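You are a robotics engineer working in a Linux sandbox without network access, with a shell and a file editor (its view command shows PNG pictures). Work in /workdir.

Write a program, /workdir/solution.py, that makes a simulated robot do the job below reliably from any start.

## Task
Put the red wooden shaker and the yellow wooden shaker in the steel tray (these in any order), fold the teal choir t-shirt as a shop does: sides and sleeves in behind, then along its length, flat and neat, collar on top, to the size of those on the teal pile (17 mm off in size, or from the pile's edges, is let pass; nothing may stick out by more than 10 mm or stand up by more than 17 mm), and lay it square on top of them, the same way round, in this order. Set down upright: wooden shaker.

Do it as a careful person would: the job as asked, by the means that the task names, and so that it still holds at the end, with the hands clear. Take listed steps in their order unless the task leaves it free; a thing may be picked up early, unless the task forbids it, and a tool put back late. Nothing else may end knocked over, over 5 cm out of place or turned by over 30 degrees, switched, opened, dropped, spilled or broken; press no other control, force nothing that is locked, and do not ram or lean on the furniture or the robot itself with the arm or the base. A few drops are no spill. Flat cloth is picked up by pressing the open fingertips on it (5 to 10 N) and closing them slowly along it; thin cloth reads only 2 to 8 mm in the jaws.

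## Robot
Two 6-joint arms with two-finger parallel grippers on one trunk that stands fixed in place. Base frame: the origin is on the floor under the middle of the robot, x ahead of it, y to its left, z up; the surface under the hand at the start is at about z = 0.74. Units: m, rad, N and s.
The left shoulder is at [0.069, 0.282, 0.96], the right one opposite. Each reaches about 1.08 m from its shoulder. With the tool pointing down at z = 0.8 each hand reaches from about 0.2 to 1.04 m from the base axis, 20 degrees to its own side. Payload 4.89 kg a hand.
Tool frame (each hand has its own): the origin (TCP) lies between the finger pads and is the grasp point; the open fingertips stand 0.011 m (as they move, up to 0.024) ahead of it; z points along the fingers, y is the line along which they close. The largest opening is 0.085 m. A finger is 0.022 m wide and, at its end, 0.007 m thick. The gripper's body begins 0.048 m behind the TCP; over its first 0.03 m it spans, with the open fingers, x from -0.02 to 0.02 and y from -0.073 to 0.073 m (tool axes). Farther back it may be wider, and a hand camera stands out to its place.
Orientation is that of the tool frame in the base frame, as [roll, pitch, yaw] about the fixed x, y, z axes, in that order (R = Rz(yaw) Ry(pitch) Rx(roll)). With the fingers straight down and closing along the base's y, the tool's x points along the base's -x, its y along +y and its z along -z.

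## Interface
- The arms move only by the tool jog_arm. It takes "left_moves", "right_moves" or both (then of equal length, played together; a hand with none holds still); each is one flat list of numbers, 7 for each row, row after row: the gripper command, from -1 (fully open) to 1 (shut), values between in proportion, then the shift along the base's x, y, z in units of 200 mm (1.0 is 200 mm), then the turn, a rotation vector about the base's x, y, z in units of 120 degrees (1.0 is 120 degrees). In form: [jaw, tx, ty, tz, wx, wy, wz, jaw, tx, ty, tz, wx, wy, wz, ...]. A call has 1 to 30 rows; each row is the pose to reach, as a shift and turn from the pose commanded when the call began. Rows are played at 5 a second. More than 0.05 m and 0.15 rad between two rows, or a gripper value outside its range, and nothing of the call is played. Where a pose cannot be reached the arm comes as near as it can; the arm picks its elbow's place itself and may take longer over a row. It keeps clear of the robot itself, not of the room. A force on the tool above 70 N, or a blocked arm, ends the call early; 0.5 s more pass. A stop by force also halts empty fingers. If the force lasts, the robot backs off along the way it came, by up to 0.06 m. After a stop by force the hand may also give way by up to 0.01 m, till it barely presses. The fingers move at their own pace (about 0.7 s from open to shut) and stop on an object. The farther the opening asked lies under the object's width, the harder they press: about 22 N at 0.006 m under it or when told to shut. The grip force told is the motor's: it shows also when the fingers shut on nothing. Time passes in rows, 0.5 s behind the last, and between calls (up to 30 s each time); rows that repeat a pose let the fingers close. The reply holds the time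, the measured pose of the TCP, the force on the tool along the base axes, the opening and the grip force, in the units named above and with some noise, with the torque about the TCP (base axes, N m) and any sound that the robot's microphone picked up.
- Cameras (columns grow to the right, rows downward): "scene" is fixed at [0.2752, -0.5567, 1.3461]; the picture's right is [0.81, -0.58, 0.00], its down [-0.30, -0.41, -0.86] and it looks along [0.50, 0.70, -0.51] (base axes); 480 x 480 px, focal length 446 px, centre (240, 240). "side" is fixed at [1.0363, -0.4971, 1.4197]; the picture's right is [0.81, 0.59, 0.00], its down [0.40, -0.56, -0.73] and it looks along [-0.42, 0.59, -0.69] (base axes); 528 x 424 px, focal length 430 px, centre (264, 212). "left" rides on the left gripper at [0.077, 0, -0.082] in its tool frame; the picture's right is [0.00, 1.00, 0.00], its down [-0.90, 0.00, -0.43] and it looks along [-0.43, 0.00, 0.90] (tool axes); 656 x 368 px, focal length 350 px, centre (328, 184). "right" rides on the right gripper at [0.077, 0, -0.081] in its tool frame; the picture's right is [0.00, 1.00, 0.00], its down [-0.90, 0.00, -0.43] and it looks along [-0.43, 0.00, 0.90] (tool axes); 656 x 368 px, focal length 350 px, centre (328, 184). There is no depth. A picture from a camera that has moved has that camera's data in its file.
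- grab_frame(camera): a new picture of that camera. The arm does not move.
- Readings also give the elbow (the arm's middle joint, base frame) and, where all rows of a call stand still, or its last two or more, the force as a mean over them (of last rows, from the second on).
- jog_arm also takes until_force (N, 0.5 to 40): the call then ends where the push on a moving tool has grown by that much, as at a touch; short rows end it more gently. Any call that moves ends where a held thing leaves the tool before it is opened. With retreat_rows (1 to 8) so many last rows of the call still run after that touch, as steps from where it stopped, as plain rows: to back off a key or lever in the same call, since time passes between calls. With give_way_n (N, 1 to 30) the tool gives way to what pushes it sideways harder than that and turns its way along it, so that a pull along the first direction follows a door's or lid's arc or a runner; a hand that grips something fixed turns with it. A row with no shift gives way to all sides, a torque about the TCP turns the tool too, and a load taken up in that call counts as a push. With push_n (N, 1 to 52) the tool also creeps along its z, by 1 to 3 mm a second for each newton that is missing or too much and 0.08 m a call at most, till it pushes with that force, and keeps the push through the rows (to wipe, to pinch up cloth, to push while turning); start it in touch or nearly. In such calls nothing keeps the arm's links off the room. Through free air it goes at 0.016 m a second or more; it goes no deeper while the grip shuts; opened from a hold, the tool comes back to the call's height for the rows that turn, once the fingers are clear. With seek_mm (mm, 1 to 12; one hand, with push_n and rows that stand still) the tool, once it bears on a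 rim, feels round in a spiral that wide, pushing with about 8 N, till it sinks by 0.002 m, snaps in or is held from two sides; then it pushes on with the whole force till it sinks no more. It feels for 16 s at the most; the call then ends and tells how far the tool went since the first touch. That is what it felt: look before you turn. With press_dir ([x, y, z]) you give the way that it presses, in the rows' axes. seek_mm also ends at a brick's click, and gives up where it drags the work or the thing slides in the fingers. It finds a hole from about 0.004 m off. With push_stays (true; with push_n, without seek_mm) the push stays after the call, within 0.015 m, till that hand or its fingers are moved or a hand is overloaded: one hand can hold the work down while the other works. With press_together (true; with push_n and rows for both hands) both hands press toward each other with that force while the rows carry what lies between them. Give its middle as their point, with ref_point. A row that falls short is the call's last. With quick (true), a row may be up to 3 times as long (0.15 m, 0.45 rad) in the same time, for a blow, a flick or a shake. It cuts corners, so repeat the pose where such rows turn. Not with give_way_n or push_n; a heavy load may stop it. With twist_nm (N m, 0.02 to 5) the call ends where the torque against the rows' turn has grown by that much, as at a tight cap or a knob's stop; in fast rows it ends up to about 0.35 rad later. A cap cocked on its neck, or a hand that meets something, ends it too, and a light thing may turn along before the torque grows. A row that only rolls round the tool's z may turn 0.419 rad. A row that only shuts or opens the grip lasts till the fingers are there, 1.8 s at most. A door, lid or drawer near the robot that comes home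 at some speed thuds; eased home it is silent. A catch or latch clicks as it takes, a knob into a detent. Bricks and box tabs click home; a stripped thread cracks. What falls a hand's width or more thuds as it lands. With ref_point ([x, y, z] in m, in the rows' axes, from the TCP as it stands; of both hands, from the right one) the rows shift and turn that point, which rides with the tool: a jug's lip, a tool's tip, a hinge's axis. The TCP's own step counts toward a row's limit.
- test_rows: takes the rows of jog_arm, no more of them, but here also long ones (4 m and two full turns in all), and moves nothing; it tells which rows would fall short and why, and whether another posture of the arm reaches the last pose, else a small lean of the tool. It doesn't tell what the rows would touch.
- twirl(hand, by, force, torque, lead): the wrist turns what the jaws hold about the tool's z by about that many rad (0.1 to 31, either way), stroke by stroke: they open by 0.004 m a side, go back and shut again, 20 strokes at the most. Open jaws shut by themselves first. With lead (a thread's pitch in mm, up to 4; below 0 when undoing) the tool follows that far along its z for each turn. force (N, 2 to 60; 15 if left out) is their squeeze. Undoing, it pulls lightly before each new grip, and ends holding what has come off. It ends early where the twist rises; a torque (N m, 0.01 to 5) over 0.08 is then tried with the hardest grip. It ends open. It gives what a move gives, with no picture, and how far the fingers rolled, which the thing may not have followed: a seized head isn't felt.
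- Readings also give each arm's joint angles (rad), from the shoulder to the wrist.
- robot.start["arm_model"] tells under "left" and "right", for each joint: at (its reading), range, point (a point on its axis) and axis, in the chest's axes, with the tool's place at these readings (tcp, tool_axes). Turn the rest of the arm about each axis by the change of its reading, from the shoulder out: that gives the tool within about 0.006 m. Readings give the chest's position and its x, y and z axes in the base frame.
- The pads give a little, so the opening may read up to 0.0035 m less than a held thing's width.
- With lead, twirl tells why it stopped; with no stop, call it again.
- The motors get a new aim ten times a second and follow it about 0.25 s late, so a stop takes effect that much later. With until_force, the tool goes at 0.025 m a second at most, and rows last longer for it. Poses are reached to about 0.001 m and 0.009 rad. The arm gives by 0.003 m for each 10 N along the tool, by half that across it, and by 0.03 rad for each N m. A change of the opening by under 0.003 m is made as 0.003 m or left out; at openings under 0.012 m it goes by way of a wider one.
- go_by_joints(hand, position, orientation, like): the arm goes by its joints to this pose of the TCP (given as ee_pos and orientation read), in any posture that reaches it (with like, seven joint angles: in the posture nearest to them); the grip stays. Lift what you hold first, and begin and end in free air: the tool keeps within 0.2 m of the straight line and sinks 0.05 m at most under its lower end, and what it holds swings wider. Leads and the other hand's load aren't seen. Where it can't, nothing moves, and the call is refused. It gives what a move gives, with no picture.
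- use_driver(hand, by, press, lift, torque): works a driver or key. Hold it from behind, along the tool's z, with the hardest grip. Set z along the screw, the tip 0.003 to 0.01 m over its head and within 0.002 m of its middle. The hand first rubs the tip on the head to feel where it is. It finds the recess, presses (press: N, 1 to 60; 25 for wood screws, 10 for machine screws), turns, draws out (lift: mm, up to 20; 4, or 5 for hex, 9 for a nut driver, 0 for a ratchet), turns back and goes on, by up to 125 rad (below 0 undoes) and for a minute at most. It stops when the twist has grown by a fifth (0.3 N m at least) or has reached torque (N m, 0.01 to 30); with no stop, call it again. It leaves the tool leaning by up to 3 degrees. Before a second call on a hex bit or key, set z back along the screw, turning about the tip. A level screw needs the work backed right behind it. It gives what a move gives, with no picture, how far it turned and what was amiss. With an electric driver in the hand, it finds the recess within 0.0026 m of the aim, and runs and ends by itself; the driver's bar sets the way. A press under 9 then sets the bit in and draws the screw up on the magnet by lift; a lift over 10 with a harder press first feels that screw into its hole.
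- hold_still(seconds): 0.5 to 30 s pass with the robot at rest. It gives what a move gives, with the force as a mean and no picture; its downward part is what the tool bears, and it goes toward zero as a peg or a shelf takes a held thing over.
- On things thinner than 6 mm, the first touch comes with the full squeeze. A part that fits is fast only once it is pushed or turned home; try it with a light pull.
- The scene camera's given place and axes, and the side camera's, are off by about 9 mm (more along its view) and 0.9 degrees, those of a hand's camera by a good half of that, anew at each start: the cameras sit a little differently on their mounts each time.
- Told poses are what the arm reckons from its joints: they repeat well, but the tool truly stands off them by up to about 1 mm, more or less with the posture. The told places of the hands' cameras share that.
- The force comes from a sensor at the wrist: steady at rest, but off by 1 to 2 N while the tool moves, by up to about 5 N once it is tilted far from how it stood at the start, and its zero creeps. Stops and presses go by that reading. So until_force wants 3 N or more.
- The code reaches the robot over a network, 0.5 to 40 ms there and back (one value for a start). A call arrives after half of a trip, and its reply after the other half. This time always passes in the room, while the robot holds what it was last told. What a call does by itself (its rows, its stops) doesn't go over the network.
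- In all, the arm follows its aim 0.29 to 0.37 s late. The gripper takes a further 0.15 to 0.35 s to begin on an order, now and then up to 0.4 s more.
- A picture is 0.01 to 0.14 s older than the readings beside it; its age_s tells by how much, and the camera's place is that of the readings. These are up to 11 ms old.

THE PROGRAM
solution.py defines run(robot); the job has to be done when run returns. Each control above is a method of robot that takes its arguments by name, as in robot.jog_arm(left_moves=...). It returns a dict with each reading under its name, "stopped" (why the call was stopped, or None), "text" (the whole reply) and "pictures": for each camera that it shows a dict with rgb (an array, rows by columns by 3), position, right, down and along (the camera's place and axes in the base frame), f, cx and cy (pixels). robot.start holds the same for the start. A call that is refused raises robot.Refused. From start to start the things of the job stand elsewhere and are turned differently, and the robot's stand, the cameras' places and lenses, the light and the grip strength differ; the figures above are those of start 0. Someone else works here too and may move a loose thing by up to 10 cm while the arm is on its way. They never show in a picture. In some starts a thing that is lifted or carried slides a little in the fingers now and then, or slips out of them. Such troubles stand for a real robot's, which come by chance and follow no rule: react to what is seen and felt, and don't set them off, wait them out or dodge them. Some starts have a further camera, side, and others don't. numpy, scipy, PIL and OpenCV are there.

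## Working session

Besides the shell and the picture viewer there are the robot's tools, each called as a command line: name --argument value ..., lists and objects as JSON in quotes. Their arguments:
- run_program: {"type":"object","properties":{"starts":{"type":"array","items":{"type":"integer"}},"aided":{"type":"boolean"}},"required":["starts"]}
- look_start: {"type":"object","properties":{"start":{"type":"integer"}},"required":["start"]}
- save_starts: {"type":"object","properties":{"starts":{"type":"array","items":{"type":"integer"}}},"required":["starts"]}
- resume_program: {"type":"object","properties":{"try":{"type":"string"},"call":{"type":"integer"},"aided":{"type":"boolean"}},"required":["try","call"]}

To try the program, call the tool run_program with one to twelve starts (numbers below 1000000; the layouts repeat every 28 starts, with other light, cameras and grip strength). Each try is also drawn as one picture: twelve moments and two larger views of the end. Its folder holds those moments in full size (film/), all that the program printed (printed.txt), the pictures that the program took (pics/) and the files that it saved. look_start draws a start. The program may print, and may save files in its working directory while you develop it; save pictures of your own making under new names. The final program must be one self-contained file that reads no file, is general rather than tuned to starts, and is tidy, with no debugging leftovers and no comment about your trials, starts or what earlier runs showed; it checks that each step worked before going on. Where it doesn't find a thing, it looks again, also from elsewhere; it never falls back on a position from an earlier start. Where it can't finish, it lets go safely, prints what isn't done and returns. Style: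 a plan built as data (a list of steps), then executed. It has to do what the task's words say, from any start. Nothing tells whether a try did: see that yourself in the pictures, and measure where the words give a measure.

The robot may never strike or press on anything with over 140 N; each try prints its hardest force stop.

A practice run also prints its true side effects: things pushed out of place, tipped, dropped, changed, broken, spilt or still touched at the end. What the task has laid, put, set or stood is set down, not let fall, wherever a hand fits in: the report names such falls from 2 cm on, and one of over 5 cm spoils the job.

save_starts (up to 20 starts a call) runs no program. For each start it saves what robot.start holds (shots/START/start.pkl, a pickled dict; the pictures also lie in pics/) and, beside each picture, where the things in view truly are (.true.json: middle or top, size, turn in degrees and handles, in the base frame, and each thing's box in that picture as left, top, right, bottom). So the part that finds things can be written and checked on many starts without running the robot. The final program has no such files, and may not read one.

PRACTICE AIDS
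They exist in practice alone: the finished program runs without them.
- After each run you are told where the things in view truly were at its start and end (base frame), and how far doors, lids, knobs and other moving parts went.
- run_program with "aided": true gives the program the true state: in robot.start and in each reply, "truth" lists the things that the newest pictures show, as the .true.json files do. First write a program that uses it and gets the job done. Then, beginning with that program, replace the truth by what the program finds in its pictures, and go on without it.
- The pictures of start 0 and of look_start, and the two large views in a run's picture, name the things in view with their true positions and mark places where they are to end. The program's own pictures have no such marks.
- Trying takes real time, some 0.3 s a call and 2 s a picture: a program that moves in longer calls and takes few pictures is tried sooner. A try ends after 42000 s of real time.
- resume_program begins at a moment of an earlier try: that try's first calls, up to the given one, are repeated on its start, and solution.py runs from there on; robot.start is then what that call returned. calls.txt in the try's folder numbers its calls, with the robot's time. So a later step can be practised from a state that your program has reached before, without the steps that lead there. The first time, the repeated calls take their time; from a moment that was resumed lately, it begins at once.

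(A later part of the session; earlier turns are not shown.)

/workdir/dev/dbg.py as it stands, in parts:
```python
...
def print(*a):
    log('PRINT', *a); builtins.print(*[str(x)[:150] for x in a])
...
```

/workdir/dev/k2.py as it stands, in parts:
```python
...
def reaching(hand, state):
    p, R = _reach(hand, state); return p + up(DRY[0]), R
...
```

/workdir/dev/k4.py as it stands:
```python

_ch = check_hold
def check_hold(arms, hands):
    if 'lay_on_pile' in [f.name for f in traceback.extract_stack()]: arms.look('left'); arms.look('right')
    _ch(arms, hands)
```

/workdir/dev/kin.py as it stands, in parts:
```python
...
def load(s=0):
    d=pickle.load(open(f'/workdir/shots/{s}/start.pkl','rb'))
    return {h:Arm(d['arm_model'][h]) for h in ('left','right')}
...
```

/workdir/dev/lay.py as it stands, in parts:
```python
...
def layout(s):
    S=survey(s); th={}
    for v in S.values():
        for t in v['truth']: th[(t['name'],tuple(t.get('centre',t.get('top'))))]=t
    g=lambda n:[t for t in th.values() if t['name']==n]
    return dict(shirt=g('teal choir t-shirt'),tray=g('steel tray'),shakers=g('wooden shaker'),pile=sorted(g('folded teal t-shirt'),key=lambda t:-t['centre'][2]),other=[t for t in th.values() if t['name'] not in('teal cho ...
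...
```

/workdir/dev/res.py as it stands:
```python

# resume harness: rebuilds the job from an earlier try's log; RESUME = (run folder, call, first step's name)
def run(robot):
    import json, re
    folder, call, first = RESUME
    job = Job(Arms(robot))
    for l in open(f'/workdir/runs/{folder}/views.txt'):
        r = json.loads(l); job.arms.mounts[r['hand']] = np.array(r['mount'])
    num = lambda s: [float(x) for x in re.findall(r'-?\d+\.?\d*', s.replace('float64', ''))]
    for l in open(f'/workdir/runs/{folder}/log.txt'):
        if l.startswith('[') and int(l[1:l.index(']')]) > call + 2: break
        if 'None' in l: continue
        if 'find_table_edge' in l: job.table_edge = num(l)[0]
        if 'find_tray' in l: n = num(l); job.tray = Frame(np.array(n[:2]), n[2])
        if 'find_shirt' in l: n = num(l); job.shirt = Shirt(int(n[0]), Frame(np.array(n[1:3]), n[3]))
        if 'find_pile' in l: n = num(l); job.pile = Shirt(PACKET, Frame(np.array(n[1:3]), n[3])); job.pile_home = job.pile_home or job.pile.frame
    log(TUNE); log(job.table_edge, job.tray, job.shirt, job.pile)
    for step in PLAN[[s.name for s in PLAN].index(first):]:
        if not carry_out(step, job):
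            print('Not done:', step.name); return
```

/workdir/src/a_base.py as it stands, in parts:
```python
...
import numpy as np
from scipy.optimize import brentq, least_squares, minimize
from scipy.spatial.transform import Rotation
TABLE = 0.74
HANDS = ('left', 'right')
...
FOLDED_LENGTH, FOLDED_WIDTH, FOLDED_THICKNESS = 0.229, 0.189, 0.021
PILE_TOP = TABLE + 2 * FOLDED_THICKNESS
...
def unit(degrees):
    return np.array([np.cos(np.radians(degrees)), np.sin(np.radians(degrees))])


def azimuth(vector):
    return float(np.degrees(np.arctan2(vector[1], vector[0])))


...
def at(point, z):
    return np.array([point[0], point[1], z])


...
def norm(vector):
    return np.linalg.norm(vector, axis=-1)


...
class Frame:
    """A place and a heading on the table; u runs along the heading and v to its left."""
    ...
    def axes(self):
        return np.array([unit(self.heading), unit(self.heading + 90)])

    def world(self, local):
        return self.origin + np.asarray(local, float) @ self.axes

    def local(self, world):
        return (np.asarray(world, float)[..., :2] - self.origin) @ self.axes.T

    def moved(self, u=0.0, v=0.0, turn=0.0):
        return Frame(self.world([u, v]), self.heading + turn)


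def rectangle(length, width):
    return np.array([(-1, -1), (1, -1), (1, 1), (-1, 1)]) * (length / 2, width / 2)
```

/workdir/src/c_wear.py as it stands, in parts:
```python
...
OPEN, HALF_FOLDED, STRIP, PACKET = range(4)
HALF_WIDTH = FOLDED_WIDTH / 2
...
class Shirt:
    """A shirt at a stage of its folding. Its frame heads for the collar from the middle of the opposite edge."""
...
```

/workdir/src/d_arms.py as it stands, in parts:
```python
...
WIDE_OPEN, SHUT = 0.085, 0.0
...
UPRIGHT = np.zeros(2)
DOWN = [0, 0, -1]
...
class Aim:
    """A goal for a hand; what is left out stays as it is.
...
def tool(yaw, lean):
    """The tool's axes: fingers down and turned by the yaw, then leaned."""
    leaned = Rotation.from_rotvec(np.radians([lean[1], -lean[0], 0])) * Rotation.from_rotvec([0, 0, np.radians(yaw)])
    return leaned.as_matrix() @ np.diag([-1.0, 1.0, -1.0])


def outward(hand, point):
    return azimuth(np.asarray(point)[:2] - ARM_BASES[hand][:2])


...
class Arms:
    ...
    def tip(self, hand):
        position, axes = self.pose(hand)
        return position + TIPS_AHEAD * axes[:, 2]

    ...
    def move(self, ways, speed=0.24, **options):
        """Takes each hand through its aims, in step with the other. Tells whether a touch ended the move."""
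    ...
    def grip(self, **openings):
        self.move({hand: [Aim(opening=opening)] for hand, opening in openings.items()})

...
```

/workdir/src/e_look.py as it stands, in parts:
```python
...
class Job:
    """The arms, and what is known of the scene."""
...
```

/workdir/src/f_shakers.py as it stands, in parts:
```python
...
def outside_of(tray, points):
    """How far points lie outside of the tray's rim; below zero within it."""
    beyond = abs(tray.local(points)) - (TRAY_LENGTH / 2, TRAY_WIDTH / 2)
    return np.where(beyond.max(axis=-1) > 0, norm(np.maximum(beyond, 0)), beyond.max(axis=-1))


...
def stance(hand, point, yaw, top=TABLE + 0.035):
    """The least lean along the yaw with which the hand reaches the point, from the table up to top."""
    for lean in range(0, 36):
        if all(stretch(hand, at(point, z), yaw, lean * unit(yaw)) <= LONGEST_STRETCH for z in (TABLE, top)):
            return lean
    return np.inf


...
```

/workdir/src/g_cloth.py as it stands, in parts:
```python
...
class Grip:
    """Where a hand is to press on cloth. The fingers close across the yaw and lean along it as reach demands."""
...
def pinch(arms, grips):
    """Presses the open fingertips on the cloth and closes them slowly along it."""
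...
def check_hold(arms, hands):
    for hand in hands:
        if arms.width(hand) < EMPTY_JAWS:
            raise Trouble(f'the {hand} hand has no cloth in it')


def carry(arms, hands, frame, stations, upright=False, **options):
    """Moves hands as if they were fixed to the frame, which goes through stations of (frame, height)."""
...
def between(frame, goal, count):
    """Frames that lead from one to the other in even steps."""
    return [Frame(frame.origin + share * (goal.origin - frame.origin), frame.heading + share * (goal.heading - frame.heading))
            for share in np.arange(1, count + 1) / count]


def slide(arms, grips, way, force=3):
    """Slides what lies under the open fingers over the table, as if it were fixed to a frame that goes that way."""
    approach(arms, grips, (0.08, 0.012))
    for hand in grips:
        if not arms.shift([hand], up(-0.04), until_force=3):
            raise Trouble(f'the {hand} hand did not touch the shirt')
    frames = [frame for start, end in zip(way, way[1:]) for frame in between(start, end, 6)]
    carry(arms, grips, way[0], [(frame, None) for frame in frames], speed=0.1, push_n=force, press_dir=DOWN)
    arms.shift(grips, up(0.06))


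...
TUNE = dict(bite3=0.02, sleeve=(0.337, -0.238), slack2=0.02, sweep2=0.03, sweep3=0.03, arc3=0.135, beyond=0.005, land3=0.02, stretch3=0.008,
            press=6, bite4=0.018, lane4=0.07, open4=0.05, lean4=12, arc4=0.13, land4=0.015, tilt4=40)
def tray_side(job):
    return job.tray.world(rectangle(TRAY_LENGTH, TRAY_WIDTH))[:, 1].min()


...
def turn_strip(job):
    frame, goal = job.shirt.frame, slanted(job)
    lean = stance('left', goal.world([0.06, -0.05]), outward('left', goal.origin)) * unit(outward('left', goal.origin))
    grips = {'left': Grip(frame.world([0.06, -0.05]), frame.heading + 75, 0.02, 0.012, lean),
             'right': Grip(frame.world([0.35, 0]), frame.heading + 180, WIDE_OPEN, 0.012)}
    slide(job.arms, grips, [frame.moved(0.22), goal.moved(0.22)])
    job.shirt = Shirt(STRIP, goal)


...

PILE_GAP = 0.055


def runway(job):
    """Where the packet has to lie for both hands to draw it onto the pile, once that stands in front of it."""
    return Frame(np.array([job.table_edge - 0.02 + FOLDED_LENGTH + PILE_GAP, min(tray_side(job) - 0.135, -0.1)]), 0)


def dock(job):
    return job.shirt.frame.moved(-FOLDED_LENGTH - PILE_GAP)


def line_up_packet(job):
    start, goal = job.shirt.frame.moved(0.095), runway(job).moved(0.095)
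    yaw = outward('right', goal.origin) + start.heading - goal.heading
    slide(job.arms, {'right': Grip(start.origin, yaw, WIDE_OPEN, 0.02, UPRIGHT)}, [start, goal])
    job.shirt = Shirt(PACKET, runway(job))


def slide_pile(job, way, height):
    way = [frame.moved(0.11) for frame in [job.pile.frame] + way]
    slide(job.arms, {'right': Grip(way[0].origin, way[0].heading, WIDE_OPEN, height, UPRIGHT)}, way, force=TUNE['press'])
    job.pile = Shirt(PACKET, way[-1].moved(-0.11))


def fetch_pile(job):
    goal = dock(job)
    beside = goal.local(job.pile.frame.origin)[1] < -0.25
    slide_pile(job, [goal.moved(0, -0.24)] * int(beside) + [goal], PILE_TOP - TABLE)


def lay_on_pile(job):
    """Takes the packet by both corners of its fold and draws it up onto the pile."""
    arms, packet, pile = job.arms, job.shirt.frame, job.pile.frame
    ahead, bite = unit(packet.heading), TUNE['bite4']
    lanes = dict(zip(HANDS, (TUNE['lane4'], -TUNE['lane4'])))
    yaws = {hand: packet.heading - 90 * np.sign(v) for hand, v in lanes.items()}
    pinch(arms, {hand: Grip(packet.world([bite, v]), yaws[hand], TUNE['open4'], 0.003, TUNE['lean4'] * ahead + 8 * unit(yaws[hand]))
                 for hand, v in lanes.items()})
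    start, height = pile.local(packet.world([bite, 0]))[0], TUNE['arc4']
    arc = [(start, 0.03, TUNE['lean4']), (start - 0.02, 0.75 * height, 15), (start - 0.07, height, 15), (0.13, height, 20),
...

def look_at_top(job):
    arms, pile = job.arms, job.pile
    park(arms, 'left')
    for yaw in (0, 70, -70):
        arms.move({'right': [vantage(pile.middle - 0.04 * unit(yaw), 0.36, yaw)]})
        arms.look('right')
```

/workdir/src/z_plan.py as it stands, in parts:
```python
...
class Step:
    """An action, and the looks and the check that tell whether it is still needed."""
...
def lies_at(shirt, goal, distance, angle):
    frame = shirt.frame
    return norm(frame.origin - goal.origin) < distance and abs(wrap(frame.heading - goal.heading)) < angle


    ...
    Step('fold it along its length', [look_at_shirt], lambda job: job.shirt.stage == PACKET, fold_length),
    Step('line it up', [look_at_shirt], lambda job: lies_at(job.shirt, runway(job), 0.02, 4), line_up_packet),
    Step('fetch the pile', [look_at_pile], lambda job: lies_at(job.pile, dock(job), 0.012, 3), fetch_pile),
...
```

```bash
cd /workdir; cut -c1-230 runs/026_start24/log.txt | head -40
```

```text
{'bite3': 0.02, 'sleeve': (0.337, -0.238), 'slack2': 0.02, 'sweep2': 0.03, 'sweep3': 0.03, 'arc3': 0.135, 'beyond': 0.005, 'land3': 0.02, 'stretch3': 0.008, 'press': 6, 'bite4': 0.018, 'lane4': 0.07, 'open4': 0.05, 'lean4': 12, 'a
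0.6313238053454574 Frame(origin=array([0.8573, 0.1902]), heading=-89.27087225713689) Shirt(stage=3, frame=Frame(origin=array([ 0.7724, -0.2558]), heading=45.8), outline=None) Shirt(stage=3, frame=Frame(origin=array([ 0.7497, -0.53
[1] look_at_shirt/search t=189.9 real=1575 r: [ 0.762 -0.179  0.965] y=-0 l=0 w=0.0851 F=[0.0, 0.3, -0.7] 
[2] LOOK right look_at_shirt/search
     T wooden shake [0.834, 0.165, 0.774] -33.0 0
     T wooden shake [0.886, 0.216, 0.774] -166.0 0
     T teal choir t [[0.881, -0.111, 0.75], [0.912, -0.144, 0.747], [0.833, -0.114, 0.759], [0.848, -0.141, 0.75]] [0.918, -0.102, 0.742] 0.775
     T steel tray [0.861, 0.19, 0.755] -90.0 0
      find_shirt (3, array([ 0.7719, -0.2556]), np.float64(45.7), 'cover', 1.0, array([0.225, 0.191]))
[3] slide/approach t=192.9 real=1581 r: [ 0.838 -0.188  0.772] y=65 l=0 w=0.0851 F=[0.0, 0.3, -0.3] 
[4] line_up_packet/slide t=195.3 real=1615 r: [ 0.838 -0.187  0.737] y=65 l=0 w=0.0851 F=[-0.4, -0.1, 2.6] stopped in row 1 (right hand): the force on the tool changed by as much as was asked; the 
[5] slide/carry t=198.4 real=1679 r: [ 0.99  -0.101  0.738] y=19 l=16 w=0.0851 F=[-1.4, -0.8, 4.9] 
[6] line_up_packet/slide t=199.5 real=1696 r: [ 0.99  -0.1    0.796] y=19 l=17 w=0.0851 F=[0.2, 0.3, -1.7] 
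[7] look_at_shirt/search t=201.0 real=1699 r: [ 0.918 -0.1    0.964] y=0 l=9 w=0.0851 F=[0.8, -0.6, -1.4] 
[8] LOOK right look_at_shirt/search
     T teal choir t [[1.07, -0.077, 0.75], [1.069, -0.124, 0.747], [1.034, -0.045, 0.759], [1.025, -0.076, 0.75]] [1.102, -0.097, 0.742] 0.771
      find_shirt (3, array([ 0.8887, -0.0967]), np.float64(-1.1), 'cover', 1.0, array([0.226, 0.192]))
[9] look_at_pile/search t=204.2 real=1705 r: [ 0.71  -0.588  1.014] y=-0 l=0 w=0.0851 F=[0.2, 0.3, -0.3] 
[10] LOOK right look_at_pile/search
     T folded teal  [0.849, -0.59, 0.771] -119.0 0
     T folded teal  [0.847, -0.582, 0.75] -122.0 0
      find_pile (3, array([ 0.7487, -0.5357]), np.float64(-28.8), 'cover', 0.88, array([0.227, 0.179]))
[11] slide/approach t=206.3 real=1711 r: [ 0.846 -0.588  0.794] y=-29 l=0 w=0.0851 F=[0.0, 0.0, 0.1] 
[12] slide_pile/slide t=208.3 real=1716 r: [ 0.846 -0.589  0.768] y=-29 l=0 w=0.0851 F=[0.4, 0.2, -0.9] stopped in row 1 (right hand): the force on the tool changed by as much as was asked; the 
[13] slide/carry t=215.0 real=1762 r: [ 0.715 -0.095  0.763] y=-1 l=0 w=0.0861 F=[0.1, -5.0, 6.5] 
[14] slide_pile/slide t=216.0 real=1774 r: [ 0.715 -0.093  0.82 ] y=-1 l=0 w=0.0851 F=[-0.4, 0.5, -0.4] 
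[15] look_at_pile/search t=217.7 real=1777 r: [ 0.58  -0.094  1.014] y=-0 l=0 w=0.0851 F=[0.0, -0.1, -1.2] 
[16] LOOK right look_at_pile/search
     T teal choir t [[1.082, -0.079, 0.75], [1.068, -0.124, 0.747], [1.056, -0.038, 0.759], [1.04, -0.065, 0.75]] [1.107, -0.107, 0.742] 0.78
     T folded teal  [0.734, -0.108, 0.771] -94.0 0
     T folded teal  [0.798, -0.186, 0.751] -107.0 0
      find_pile None
[17] look_at_pile/search t=219.2 real=1780 r: [ 0.588 -0.134  1.014] y=-25 l=0 w=0.0851 F=[0.2, 0.6, -0.9] 
[18] LOOK right look_at_pile/search
      find_pile None
[19] look_at_pile/search t=221.4 real=1784 r: [ 0.588 -0.053  1.014] y=25 l=0 w=0.0851 F=[-0.1, 0.0, -0.7] 
[20] LOOK right look_at_pile/search
      find_pile None
[21] look_at_pile/search t=222.9 real=1788 r: [ 0.479 -0.093  1.015] y=-0 l=0 w=0.0851 F=[-0.3, -0.2, -1.0] 
[22] LOOK right look_at_pile/search
```

View /workdir/runs/026_start24/film.png

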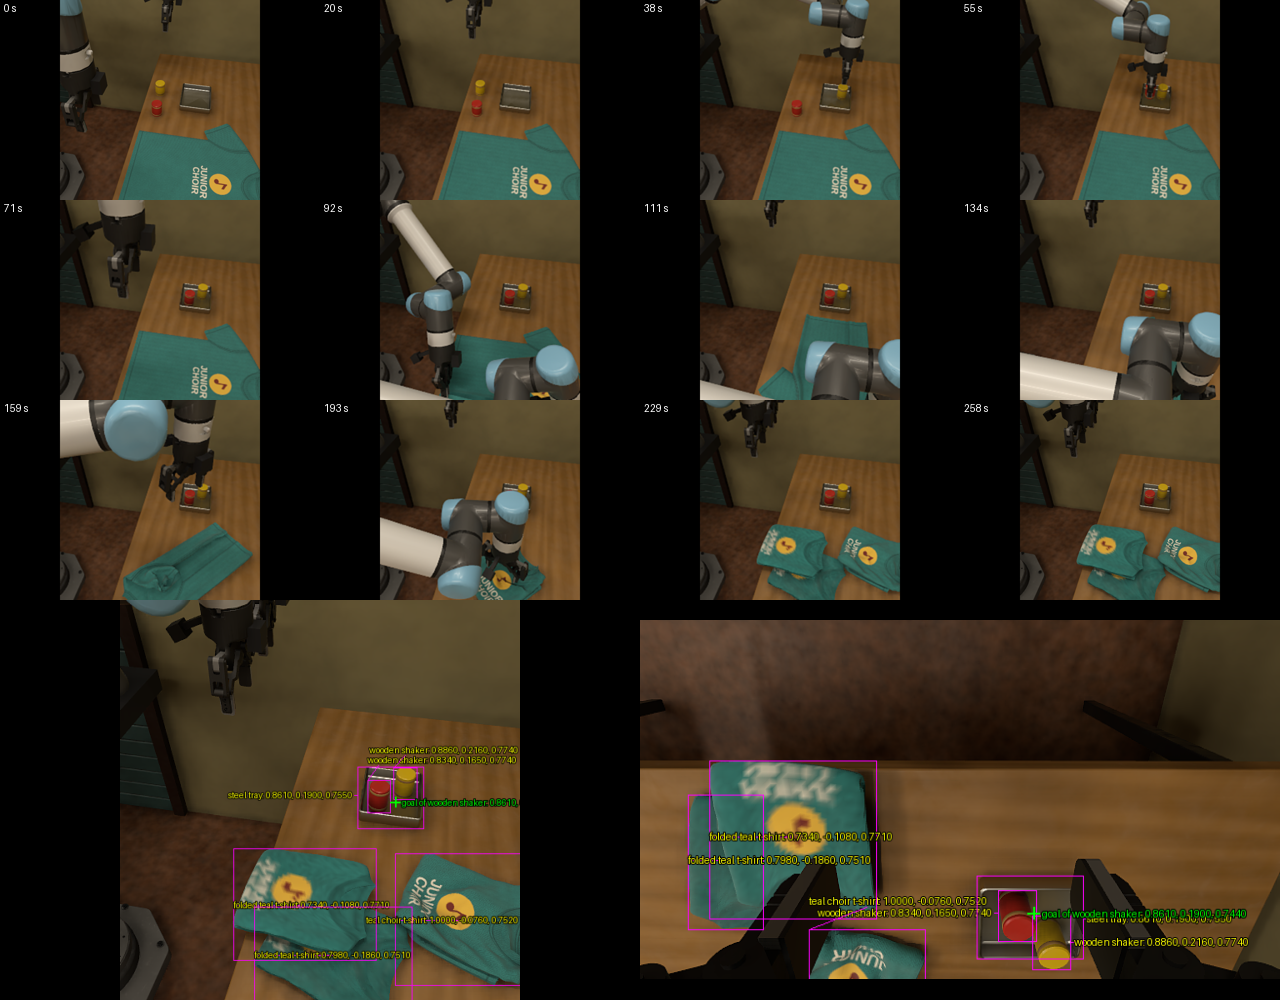

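```bash
cd /workdir && python3 - <<'E'
g=open('src/g_cloth.py').read()
a=g.index('PILE_GAP = '); b=g.index('def look_at_top')
g=g[:a]+'''PILE_GAP = 0.055


def dock(job):
    """Where the pile has to stand for both hands to reach it, with room for the packet beyond its collar."""
    return Frame(np.array([job.table_edge + 0.1, min(tray_side(job) - 0.305, -0.2)]), 28).moved(-FOLDED_LENGTH / 2)


def beyond(pile):
    return pile.moved(FOLDED_LENGTH + PILE_GAP)


def slide_packet(job, goal):
    start, end = job.shirt.frame.moved(0.1), goal.moved(0.1)
    yaw = outward('right', end.origin) + start.heading - end.heading
    slide(job.arms, {'right': Grip(start.origin, yaw, WIDE_OPEN, 0.02, UPRIGHT)}, [start, end])
    job.shirt = Shirt(PACKET, goal)


def sideways_curve(start, end, side):
    """Frames that lead from one to the other and always move straight to their left (side 1) or right (-1)."""
    pace = 1.1 * side * norm(end.origin - start.origin)
    curve = CubicHermiteSpline([0, 1], [start.origin, end.origin], pace * np.array([start.axes[1], end.axes[1]]))
    return [Frame(curve(share), azimuth(side * curve(share, 1)) - 90) for share in np.linspace(0, 1, 17)]


def push_pile(job, goal):
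    """Shoves the pile to the goal, with the open fingers low against its side."""
    arms = job.arms
    start, end = job.pile.frame.moved(FOLDED_LENGTH / 2), goal.moved(FOLDED_LENGTH / 2)
    side = np.sign(start.local(end.origin)[1])
    lever = np.clip(0.0004 * side * (end.heading - start.heading), 0, 0.02)
    lean = 15 if side < 0 else -stance('right', start.world([lever, -0.125]), start.heading - 90)

    def aim(frame, gap=0.0, above=0.0):
        yaw = frame.heading + 90 * side
        z = TABLE - 0.008 + 0.011 * abs(np.sin(np.radians(lean))) + above
        return Aim(at(frame.world([lever, -side * (HALF_WIDTH + 0.009 + gap)]), z), yaw, lean * unit(yaw), WIDE_OPEN)

    arms.move({'right': [aim(start, 0.022, 0.14), aim(start, 0.022, 0.08)]})
    arms.move({'right': [aim(start, 0.022)] + [aim(frame) for frame in sideways_curve(start, end, side)]}, speed=0.12)
    job.pile = Shirt(PACKET, goal)
    arms.move({'right': [aim(end, 0.025), aim(end, 0.025, 0.12)]})


def lay_on_pile(job):
    """Takes the packet by both corners of its fold and draws it up onto the pile."""
    arms, packet, pile = job.arms, job.shirt.frame, job.pile.frame
    ahead, yaw, bite = unit(packet.heading), packet.heading - 90, TUNE['bite4']
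    lanes = dict(zip(HANDS, (TUNE['lane4'], -TUNE['lane4'])))
    aside = {'left': 18 * unit(yaw), 'right': UPRIGHT}
    pinch(arms, {hand: Grip(packet.world([bite, v]), yaw, TUNE['open4'], 0.002, TUNE['lean4'] * ahead + aside[hand])
                 for hand, v in lanes.items()})
    height = TUNE['arc4']
    way = [(packet.moved(bite), 0.03, TUNE['lean4']), (packet.moved(bite - 0.02), 0.75 * height, 15),
           (pile.moved(0.23), height, 15), (pile.moved(0.13), height, 20), (pile.moved(0.07), 0.025 + 0.7 * height, 30),
           (pile.moved(TUNE['land4']), PILE_TOP - TABLE + 0.016, TUNE['tilt4'])]
    arms.move({hand: [Aim(at(frame.world([0, v + np.sign(v) * 0.002]), TABLE + z), frame.heading - 90, lean * ahead + aside[hand])
                      for frame, z, lean in way] for hand, v in lanes.items()}, speed=0.12)
    check_hold(arms, HANDS)
    job.shirt = Shirt(PACKET, pile)
    job.laid = True
    arms.grip(left=0.03, right=0.03)
    arms.move({hand: [Aim(arms.tip(hand) + at(-0.04 * ahead, 0.008)), Aim(arms.tip(hand) + at(-0.05 * ahead, 0.07))]
               for hand in HANDS}, speed=0.12)


'''+g[b:]
g=g.replace("def slide(arms, grips, way, force=3):","def slide(arms, grips, start, end):").replace("as if it were fixed to a frame that goes that way.","as if it were fixed to a frame that goes from start to end.")
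g=g.replace('''    frames = [frame for start, end in zip(way, way[1:]) for frame in between(start, end, 6)]
    carry(arms, grips, way[0], [(frame, None) for frame in frames], speed=0.1, push_n=force, press_dir=DOWN)''','''    carry(arms, grips, start, [(frame, None) for frame in between(start, end, 6)], speed=0.1, push_n=3, press_dir=DOWN)''')
g=g.replace("[frame.moved(0.22), goal.moved(0.22)])","frame.moved(0.22), goal.moved(0.22))").replace("UPRIGHT)}, [start, end])","UPRIGHT)}, start, end)")
open('src/g_cloth.py','w').write(g)
a=open('src/a_base.py').read().replace("from scipy.optimize","from scipy.interpolate import CubicHermiteSpline\nfrom scipy.optimize"); open('src/a_base.py','w').write(a)
z=open('src/z_plan.py').read()
a=z.index("    Step('line it up"); b=z.index("]\n\n\ndef run")
z=z[:a]+'''    Step('make room for the pile', [look_at_shirt], lambda job: lies_at(job.shirt, beyond(dock(job)), 0.025, 8),
         lambda job: slide_packet(job, beyond(dock(job)))),
    Step('fetch the pile', [look_at_pile], lambda job: lies_at(job.pile, dock(job), 0.05, 15),
         lambda job: push_pile(job, dock(job))),
    Step('line the shirt up with the pile', [look_at_shirt], lambda job: lies_at(job.shirt, beyond(job.pile.frame), 0.012, 4),
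         lambda job: slide_packet(job, beyond(job.pile.frame))),
    Step('lay the shirt on the pile', [], lambda job: job.laid, lay_on_pile, tries=1),
    Step('look', [look_at_top], lambda job: True),
    Step('put the pile back', [], lambda job: lies_at(job.pile, job.pile_home, 0.015, 5),
         lambda job: push_pile(job, job.pile_home)),
    Step('look', [look_at_top], lambda job: True),
'''+z[b:]
open('src/z_plan.py','w').write(z)
E
cat > dev/t16.py <<'E'
exec(open('/workdir/dev/load.py').read())
for s in range(28):
    l=layout(s); t=l['tray'][0]; p=l['pile'][0]
    job=Job(None,table_edge=.635 if s in(20,24) else .59,tray=Frame(np.array(t['centre'][:2]),t['yaw']))
    home=Frame(np.array(p['centre'][:2]),p['yaw']+90); D=dock(job); end=D.moved(FOLDED_LENGTH/2); P=beyond(D)
    F=sideways_curve(home,end,1); k=[np.radians(b.heading-a.heading)/norm(b.origin-a.origin) for a,b in zip(F,F[1:])]
    R=rectangle(.229,.189); pk=P.moved(.1145)
    edge=np.vstack([np.linspace(a,b,8) for a,b in zip(R,np.roll(R,-1,0))])
    clear=min((abs(pk.local(f.world(edge)))-(.1145,.0945)).max(1).min() for f in F)
    lever=np.clip(.0004*(end.heading-home.heading),0,.02)
    tc=outside_of(job.tray,pk.world(edge)).min()
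    yaw=-62; ah=unit(28)
    def extra(hand,pt,z,lean,yaw=yaw):
        st=np.hstack([at(pt,z),yaw,lean]); ax=reaching(hand,st)[1]; return np.degrees(np.arccos(min(1,ax[:,2]@tool(yaw,lean)[:,2])))
    print(s,'k %.1f %.1f'%(min(k),max(k)),'need off %.3f %.3f'%(min(k)*.0064-lever,max(k)*.0064-lever),'clear %.3f tray %.3f'%(clear,tc),'xmin %.2f'%(min(f.origin[0] for f in F)-job.table_edge),
      'lean',stance('right',home.world([lever,-.125]),home.heading-90),'Lx %.0f Rx %.0f slide %.0f ret %.0f'%(extra('left',P.world([.018,.07]),.745,12*ah+18*unit(yaw)),extra('right',P.world([.018,-.07]),.745,12*ah),extra('right',P.world([.1,0]),.74,UPRIGHT,20),extra('right',home.world([lever,.104]),.735,15*unit(home.heading-90),home.heading-90)))
E
python3 dev/t16.py
```

```text
0 k -2.6 6.1 need off -0.035 0.021 clear 0.032 tray 0.099 xmin 0.10 lean 0 Lx 0 Rx 0 slide 0 ret 0
1 k -0.6 2.2 need off -0.013 0.005 clear 0.047 tray 0.075 xmin 0.10 lean 0 Lx 0 Rx 0 slide 3 ret 0
2 k -2.0 5.3 need off -0.030 0.016 clear 0.037 tray 0.076 xmin 0.10 lean 0 Lx 0 Rx 0 slide 5 ret 0
3 k 0.1 0.9 need off -0.006 -0.001 clear 0.051 tray 0.064 xmin 0.10 lean 0 Lx 0 Rx 0 slide 0 ret 0
4 k -1.3 3.2 need off -0.021 0.008 clear 0.044 tray 0.073 xmin 0.10 lean 3 Lx 0 Rx 0 slide 4 ret 0
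5 k -2.2 6.5 need off -0.034 0.021 clear 0.035 tray 0.069 xmin 0.10 lean 0 Lx 0 Rx 0 slide 0 ret 0
6 k -0.9 1.6 need off -0.011 0.005 clear 0.046 tray 0.084 xmin 0.10 lean 16 Lx 0 Rx 0 slide 5 ret 0
7 k -2.1 5.7 need off -0.032 0.017 clear 0.038 tray 0.074 xmin 0.10 lean 0 Lx 0 Rx 0 slide 1 ret 0
8 k -2.4 7.7 need off -0.035 0.029 clear 0.037 tray 0.082 xmin 0.10 lean 0 Lx 0 Rx 0 slide 0 ret 0
9 k -0.9 3.2 need off -0.018 0.008 clear 0.044 tray 0.066 xmin 0.10 lean 0 Lx 0 Rx 0 slide 0 ret 0
10 k -0.5 0.7 need off -0.004 0.003 clear 0.052 tray 0.062 xmin 0.10 lean 13 Lx 0 Rx 0 slide 0 ret 0
11 k 0.5 1.1 need off -0.005 -0.002 clear 0.052 tray 0.067 xmin 0.10 lean 0 Lx 0 Rx 0 slide 0 ret 0
12 k -2.6 5.6 need off -0.034 0.019 clear 0.034 tray 0.105 xmin 0.10 lean 6 Lx 0 Rx 0 slide 5 ret 3
13 k -0.4 2.3 need off -0.013 0.004 clear 0.048 tray 0.082 xmin 0.10 lean 0 Lx 0 Rx 0 slide 0 ret 0
14 k -2.8 5.8 need off -0.034 0.021 clear 0.030 tray 0.078 xmin 0.10 lean 0 Lx 0 Rx 0 slide 3 ret 0
15 k -2.2 2.6 need off -0.017 0.014 clear 0.047 tray 0.093 xmin 0.10 lean 0 Lx 0 Rx 0 slide 5 ret 0
16 k -0.1 3.5 need off -0.020 0.004 clear 0.050 tray 0.075 xmin 0.10 lean 0 Lx 0 Rx 0 slide 5 ret 0
17 k -0.2 1.9 need off -0.012 0.002 clear 0.050 tray 0.068 xmin 0.10 lean 0 Lx 0 Rx 0 slide 2 ret 0
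18 k -0.8 2.9 need off -0.018 0.005 clear 0.046 tray 0.079 xmin 0.10 lean 0 Lx 0 Rx 0 slide 3 ret 0
19 k -0.4 0.8 need off -0.005 0.003 clear 0.052 tray 0.140 xmin 0.10 lean 0 Lx 0 Rx 0 slide 5 ret 0
20 k -0.6 2.2 need off -0.013 0.005 clear 0.047 tray 0.073 xmin 0.10 lean 0 Lx 0 Rx 0 slide 12 ret 0
21 k -1.8 4.6 need off -0.028 0.013 clear 0.041 tray 0.051 xmin 0.10 lean 0 Lx 0 Rx 0 slide 2 ret 0
22 k -0.1 3.4 need off -0.019 0.003 clear 0.051 tray 0.128 xmin 0.10 lean 0 Lx 0 Rx 0 slide 5 ret 0
23 k -1.3 2.8 need off -0.018 0.007 clear 0.042 tray 0.046 xmin 0.10 lean 2 Lx 0 Rx 0 slide 4 ret 0
24 k -1.1 5.8 need off -0.027 0.017 clear 0.044 tray 0.095 xmin 0.10 lean 0 Lx 0 Rx 0 slide 15 ret 0
25 k 0.2 2.7 need off -0.015 0.001 clear 0.051 tray 0.052 xmin 0.10 lean 0 Lx 0 Rx 0 slide 2 ret 0
26 k -0.3 0.9 need off -0.006 0.002 clear 0.051 tray 0.050 xmin 0.10 lean 0 Lx 0 Rx 0 slide 1 ret 0
27 k -0.8 0.9 need off -0.006 0.005 clear 0.052 tray 0.078 xmin 0.10 lean 17 Lx 0 Rx 0 slide 0 ret 0
```

```bash
cd /workdir && cat src/*.py dev/dbg.py dev/k4.py dev/res.py > solution.py; echo "RESUME=('025_start24',101,'make room for the pile')" >> solution.py; python3 -c "import solution"; rm -f log.txt
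```

```text
(no output)
```

resume_program --try "025_start24" --call 101 --aided true

```text
start 24: the program ran to its end; ended at 286 s after 50 calls; force stops 0; side effects: none; picture: runs/027_start24/film.png
truly, at the start (base frame, m): wooden shaker middle [0.708, 0.084, 0.77], turned -61.0 degrees; choir tray top [0.861, 0.19, 0.744], turned -90.0 degrees; wooden shaker middle [0.699, 0.211, 0.77], turned 176.0 degrees; teal choir t-shirt middle [0.891, -0.183, 0.742], its own corners (two of the hem, then the upper outer ends) [[0.658, -0.018, 0.742], [0.661, -0.351, 0.742], [1.007, -0.435, 0.743], [1.004, 0.07, 0.743]], the middle of its top edge [1.094, -0.182, 0.742], 100% lying open; steel tray middle [0.861, 0.19, 0.755], turned -90.0 degrees
truly, at the end (base frame, m): wooden shaker middle [0.834, 0.165, 0.774], turned -33.0 degrees; choir tray top [0.861, 0.19, 0.744], turned -90.0 degrees; wooden shaker middle [0.886, 0.216, 0.774], turned -166.0 degrees; teal choir t-shirt middle [0.826, -0.57, 0.792], its own corners (two of the hem, then the upper outer ends) [[0.913, -0.599, 0.792], [0.88, -0.64, 0.789], [0.891, -0.549, 0.796], [0.869, -0.578, 0.788]], the middle of its top edge [0.921, -0.629, 0.783], 29% lying open; folded teal t-shirt middle [0.848, -0.581, 0.771], turned -120.0 degrees; folded teal t-shirt middle [0.842, -0.578, 0.75], turned -122.0 degrees; steel tray middle [0.861, 0.19, 0.755], turned -90.0 degrees
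```

```bash
cd /workdir; cut -c1-230 runs/027_start24/log.txt | tail -n +9 | grep -v "shake\|steel"
```

```text
      find_shirt (3, array([ 0.7718, -0.2557]), np.float64(45.8), 'cover', 1.0, array([0.225, 0.191]))
[3] slide/approach t=192.1 real=17 r: [ 0.841 -0.184  0.772] y=39 l=0 w=0.0851 F=[0.1, 0.8, 0.2] 
[4] slide_packet/slide t=194.5 real=51 r: [ 0.842 -0.184  0.738] y=39 l=0 w=0.0851 F=[-0.2, -0.1, 1.3] stopped in row 1 (right hand): the force on the tool changed by as much as was asked; the 
[5] slide/carry t=197.6 real=121 r: [ 0.969 -0.074  0.738] y=21 l=14 w=0.0857 F=[-1.7, -1.2, 3.7] 
[6] slide_packet/slide t=198.7 real=141 r: [ 0.969 -0.073  0.795] y=21 l=14 w=0.0851 F=[-0.4, 0.3, -1.5] 
[7] look_at_shirt/search t=200.2 real=144 r: [ 0.89  -0.07   0.964] y=0 l=7 w=0.0851 F=[0.2, 0.5, -1.0] 
[8] LOOK right look_at_shirt/search
     T teal choir t [[1.024, -0.017, 0.75], [1.045, -0.059, 0.747], [0.978, -0.006, 0.757], [0.986, -0.039, 0.748]] [1.062, -0.02, 0.742] 0.771
      find_shirt (3, array([ 0.8752, -0.1228]), np.float64(28.4), 'cover', 1.0, array([0.227, 0.191]))
[9] look_at_pile/search t=204.2 real=153 r: [ 0.712 -0.587  1.015] y=-0 l=0 w=0.0851 F=[0.1, 0.4, -0.9] 
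[10] LOOK right look_at_pile/search
     T folded teal  [0.849, -0.59, 0.771] -119.0 0
     T folded teal  [0.847, -0.582, 0.75] -122.0 0
      find_pile (3, array([ 0.7489, -0.5354]), np.float64(-28.8), 'cover', 0.88, array([0.226, 0.179]))
[11] _run_code/push_pile t=207.9 real=162 r: [ 0.806 -0.71   0.812] y=61 l=0 w=0.0851 F=[-0.6, 0.2, -0.5] 
[12] _run_code/push_pile t=212.3 real=177 r: [ 0.909 -0.51   0.733] y=111 l=0 w=0.0851 F=[0.2, -0.6, -0.3] 
[13] _run_code/push_pile t=216.6 real=190 r: [ 0.798 -0.282  0.732] y=118 l=0 w=0.0851 F=[-0.3, -0.8, -0.5] 
[14] _run_code/push_pile t=218.2 real=194 r: [ 0.809 -0.304  0.853] y=118 l=0 w=0.0851 F=[0.3, -0.2, -1.6] 
[15] look_at_pile/search t=222.1 real=201 r: [ 0.592 -0.202  1.014] y=-0 l=0 w=0.0851 F=[-0.4, 0.5, -0.6] 
[16] LOOK right look_at_pile/search
     T folded teal  [0.726, -0.202, 0.771] -58.0 0
     T folded teal  [0.724, -0.21, 0.75] -60.0 0
      find_pile (3, array([ 0.6291, -0.2581]), np.float64(31.6), 'cover', 0.96, array([0.227, 0.18 ]))
[17] look_at_shirt/search t=224.3 real=204 r: [ 0.884 -0.072  0.963] y=0 l=5 w=0.0851 F=[-0.3, -0.1, -0.9] 
[18] LOOK right look_at_shirt/search
      find_shirt (3, array([ 0.8758, -0.1225]), np.float64(28.3), 'cover', 1.0, array([0.227, 0.191]))
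[19] slide/approach t=226.2 real=208 r: [ 0.964 -0.075  0.773] y=19 l=13 w=0.0851 F=[0.2, 0.4, -0.3] 
[20] slide_packet/slide t=228.7 real=239 r: [ 0.964 -0.075  0.739] y=19 l=13 w=0.0851 F=[0.2, 0.2, 1.2] stopped in row 1 (right hand): the force on the tool changed by as much as was asked; the 
[21] slide/carry t=230.6 real=277 r: [ 0.957 -0.058  0.738] y=22 l=13 w=0.0857 F=[0.6, -1.3, 3.0] 
[22] slide_packet/slide t=231.7 real=298 r: [ 0.957 -0.056  0.796] y=22 l=13 w=0.0851 F=[-0.1, 0.8, -1.6] 
[23] look_at_shirt/search t=233.1 real=301 r: [ 0.877 -0.053  0.965] y=0 l=6 w=0.0851 F=[0.0, 0.4, -1.0] 
[24] LOOK right look_at_shirt/search
     T teal choir t [[1.016, 0.001, 0.75], [1.038, -0.04, 0.747], [0.969, 0.01, 0.756], [0.979, -0.023, 0.748]] [1.054, -0.001, 0.742] 0.772
      find_shirt (3, array([ 0.8717, -0.1115]), np.float64(31.0), 'cover', 1.0, array([0.227, 0.191]))
[25] pinch/approach t=236.8 real=319 l: [ 0.851 -0.043  0.747] y=-59 l=22 w=0.0507 F=[-0.2, -1.7, 1.8] r: [ 0.923 -0.162  0.744] y=-59 l=12 w=0.0503 F=[-0.4, 0.3, -0.2] 
[26] lay_on_pile/pinch t=241.1 real=436 l: [ 0.852 -0.042  0.748] y=-59 l=22 w=0.0072 F=[0.6, 0.1, 7.0] r: [ 0.924 -0.161  0.747] y=-59 l=12 w=0.0104 F=[-0.3, 0.9, 7.5] 
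[27] LOOK left pinch/check_hold
     T teal choir t [[1.006, -0.006, 0.75], [1.029, -0.049, 0.747], [0.958, 0.002, 0.756], [0.969, -0.03, 0.747]] [1.043, -0.01, 0.742] 0.774
[28] LOOK right pinch/check_hold
[29] _run_code/lay_on_pile t=245.7 real=582 l: [ 0.604 -0.189  0.794] y=-58 l=43 w=0.0068 F=[1.6, -0.5, 2.4] r: [ 0.679 -0.312  0.793] y=-58 l=40 w=0.0091 F=[1.1, 2.0, -0.1] 
[30] LOOK left lay_on_pile/check_hold
     T teal choir t [[0.772, -0.153, 0.794], [0.793, -0.202, 0.79], [0.717, -0.148, 0.797], [0.733, -0.182, 0.788]] [0.802, -0.161, 0.783] 0.816
[31] LOOK right lay_on_pile/check_hold
     T teal choir t [[0.772, -0.153, 0.793], [0.793, -0.202, 0.79], [0.717, -0.148, 0.797], [0.733, -0.182, 0.788]] [0.802, -0.161, 0.783] 0.816
[32] _run_code/lay_on_pile t=247.3 real=623 l: [ 0.603 -0.189  0.794] y=-58 l=43 w=0.03 F=[1.3, 0.2, 1.9] r: [ 0.679 -0.312  0.792] y=-58 l=40 w=0.0304 F=[0.9, 0.7, -1.7] 
[33] _run_code/lay_on_pile t=248.9 real=655 l: [ 0.56  -0.215  0.864] y=-58 l=43 w=0.03 F=[-0.1, 0.1, 2.2] r: [ 0.635 -0.337  0.862] y=-58 l=40 w=0.0304 F=[1.1, -0.1, -2.3] 
[34] look_at_top/park t=252.4 real=661 l: [0.55  0.36  0.981] y=-0 l=0 w=0.03 F=[-0.1, -1.2, 1.0] 
[35] _run_code/look_at_top t=255.1 real=668 r: [ 0.596 -0.201  0.995] y=0 l=0 w=0.0851 F=[0.0, -0.2, -1.4] 
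[36] LOOK right _run_code/look_at_top
     T teal choir t [[0.773, -0.153, 0.793], [0.793, -0.201, 0.79], [0.718, -0.148, 0.796], [0.733, -0.182, 0.788]] [0.803, -0.161, 0.783] 0.812
[37] _run_code/look_at_top t=257.8 real=675 r: [ 0.68  -0.319  0.994] y=70 l=0 w=0.0851 F=[-0.1, 0.4, 0.0] 
[38] LOOK right _run_code/look_at_top
[39] _run_code/look_at_top t=262.3 real=684 r: [ 0.679 -0.084  0.994] y=-70 l=0 w=0.0851 F=[0.5, -0.3, -1.1] 
[40] LOOK right _run_code/look_at_top
[41] _run_code/push_pile t=264.2 real=688 r: [ 0.677 -0.081  0.815] y=-58 l=14 w=0.0851 F=[0.2, 0.3, -0.4] 
[42] _run_code/push_pile t=268.7 real=763 r: [ 0.803 -0.268  0.735] y=-62 l=15 w=0.0851 F=[-0.5, 2.1, -0.6] 
[43] _run_code/push_pile t=273.0 real=851 r: [ 0.917 -0.509  0.736] y=-119 l=15 w=0.0851 F=[0.6, 0.7, -0.4] 
[44] _run_code/push_pile t=274.5 real=857 r: [ 0.929 -0.488  0.855] y=-119 l=15 w=0.0851 F=[-0.3, 0.2, -0.4] 
[45] _run_code/look_at_top t=278.4 real=862 r: [ 0.719 -0.588  0.993] y=-0 l=0 w=0.0851 F=[0.3, 0.2, -0.8] 
[46] LOOK right _run_code/look_at_top
     T teal choir t [[0.913, -0.599, 0.792], [0.88, -0.64, 0.789], [0.891, -0.549, 0.796], [0.869, -0.578, 0.788]] [0.921, -0.629, 0.783] 0.811
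     T folded teal  [0.848, -0.581, 0.771] -120.0 0
     T folded teal  [0.842, -0.578, 0.75] -122.0 0
[47] _run_code/look_at_top t=281.1 real=867 r: [ 0.803 -0.705  0.994] y=70 l=0 w=0.0851 F=[0.0, 0.5, -0.3] 
[48] LOOK right _run_code/look_at_top
[49] _run_code/look_at_top t=285.8 real=876 r: [ 0.802 -0.47   0.995] y=-70 l=0 w=0.0851 F=[0.2, -0.1, -1.3] 
[50] LOOK right _run_code/look_at_top
```

```bash
cd /workdir; ls runs/027_start24/pics | tail -16; python3 - <<'E'
import cv2,glob,numpy as np
fs=sorted(glob.glob('/workdir/runs/027_start24/pics/*.png'))[-10:]
ims=[cv2.imread(f) for f in fs]
pick=[0,1,2,3,4,5,6,7]
ims=[cv2.convertScaleAbs(ims[i],alpha=1.3) for i in pick]
cv2.imwrite('/workdir/dev/m.png',np.vstack([np.hstack(ims[i:i+2]) for i in range(0,8,2)]))
E
```

```text
163_left.json
163_left.png
164_right.json
164_right.png
170_right.json
170_right.png
172_right.json
172_right.png
174_right.json
174_right.png
181_right.json
181_right.png
183_right.json
183_right.png
186_right.json
186_right.png
```

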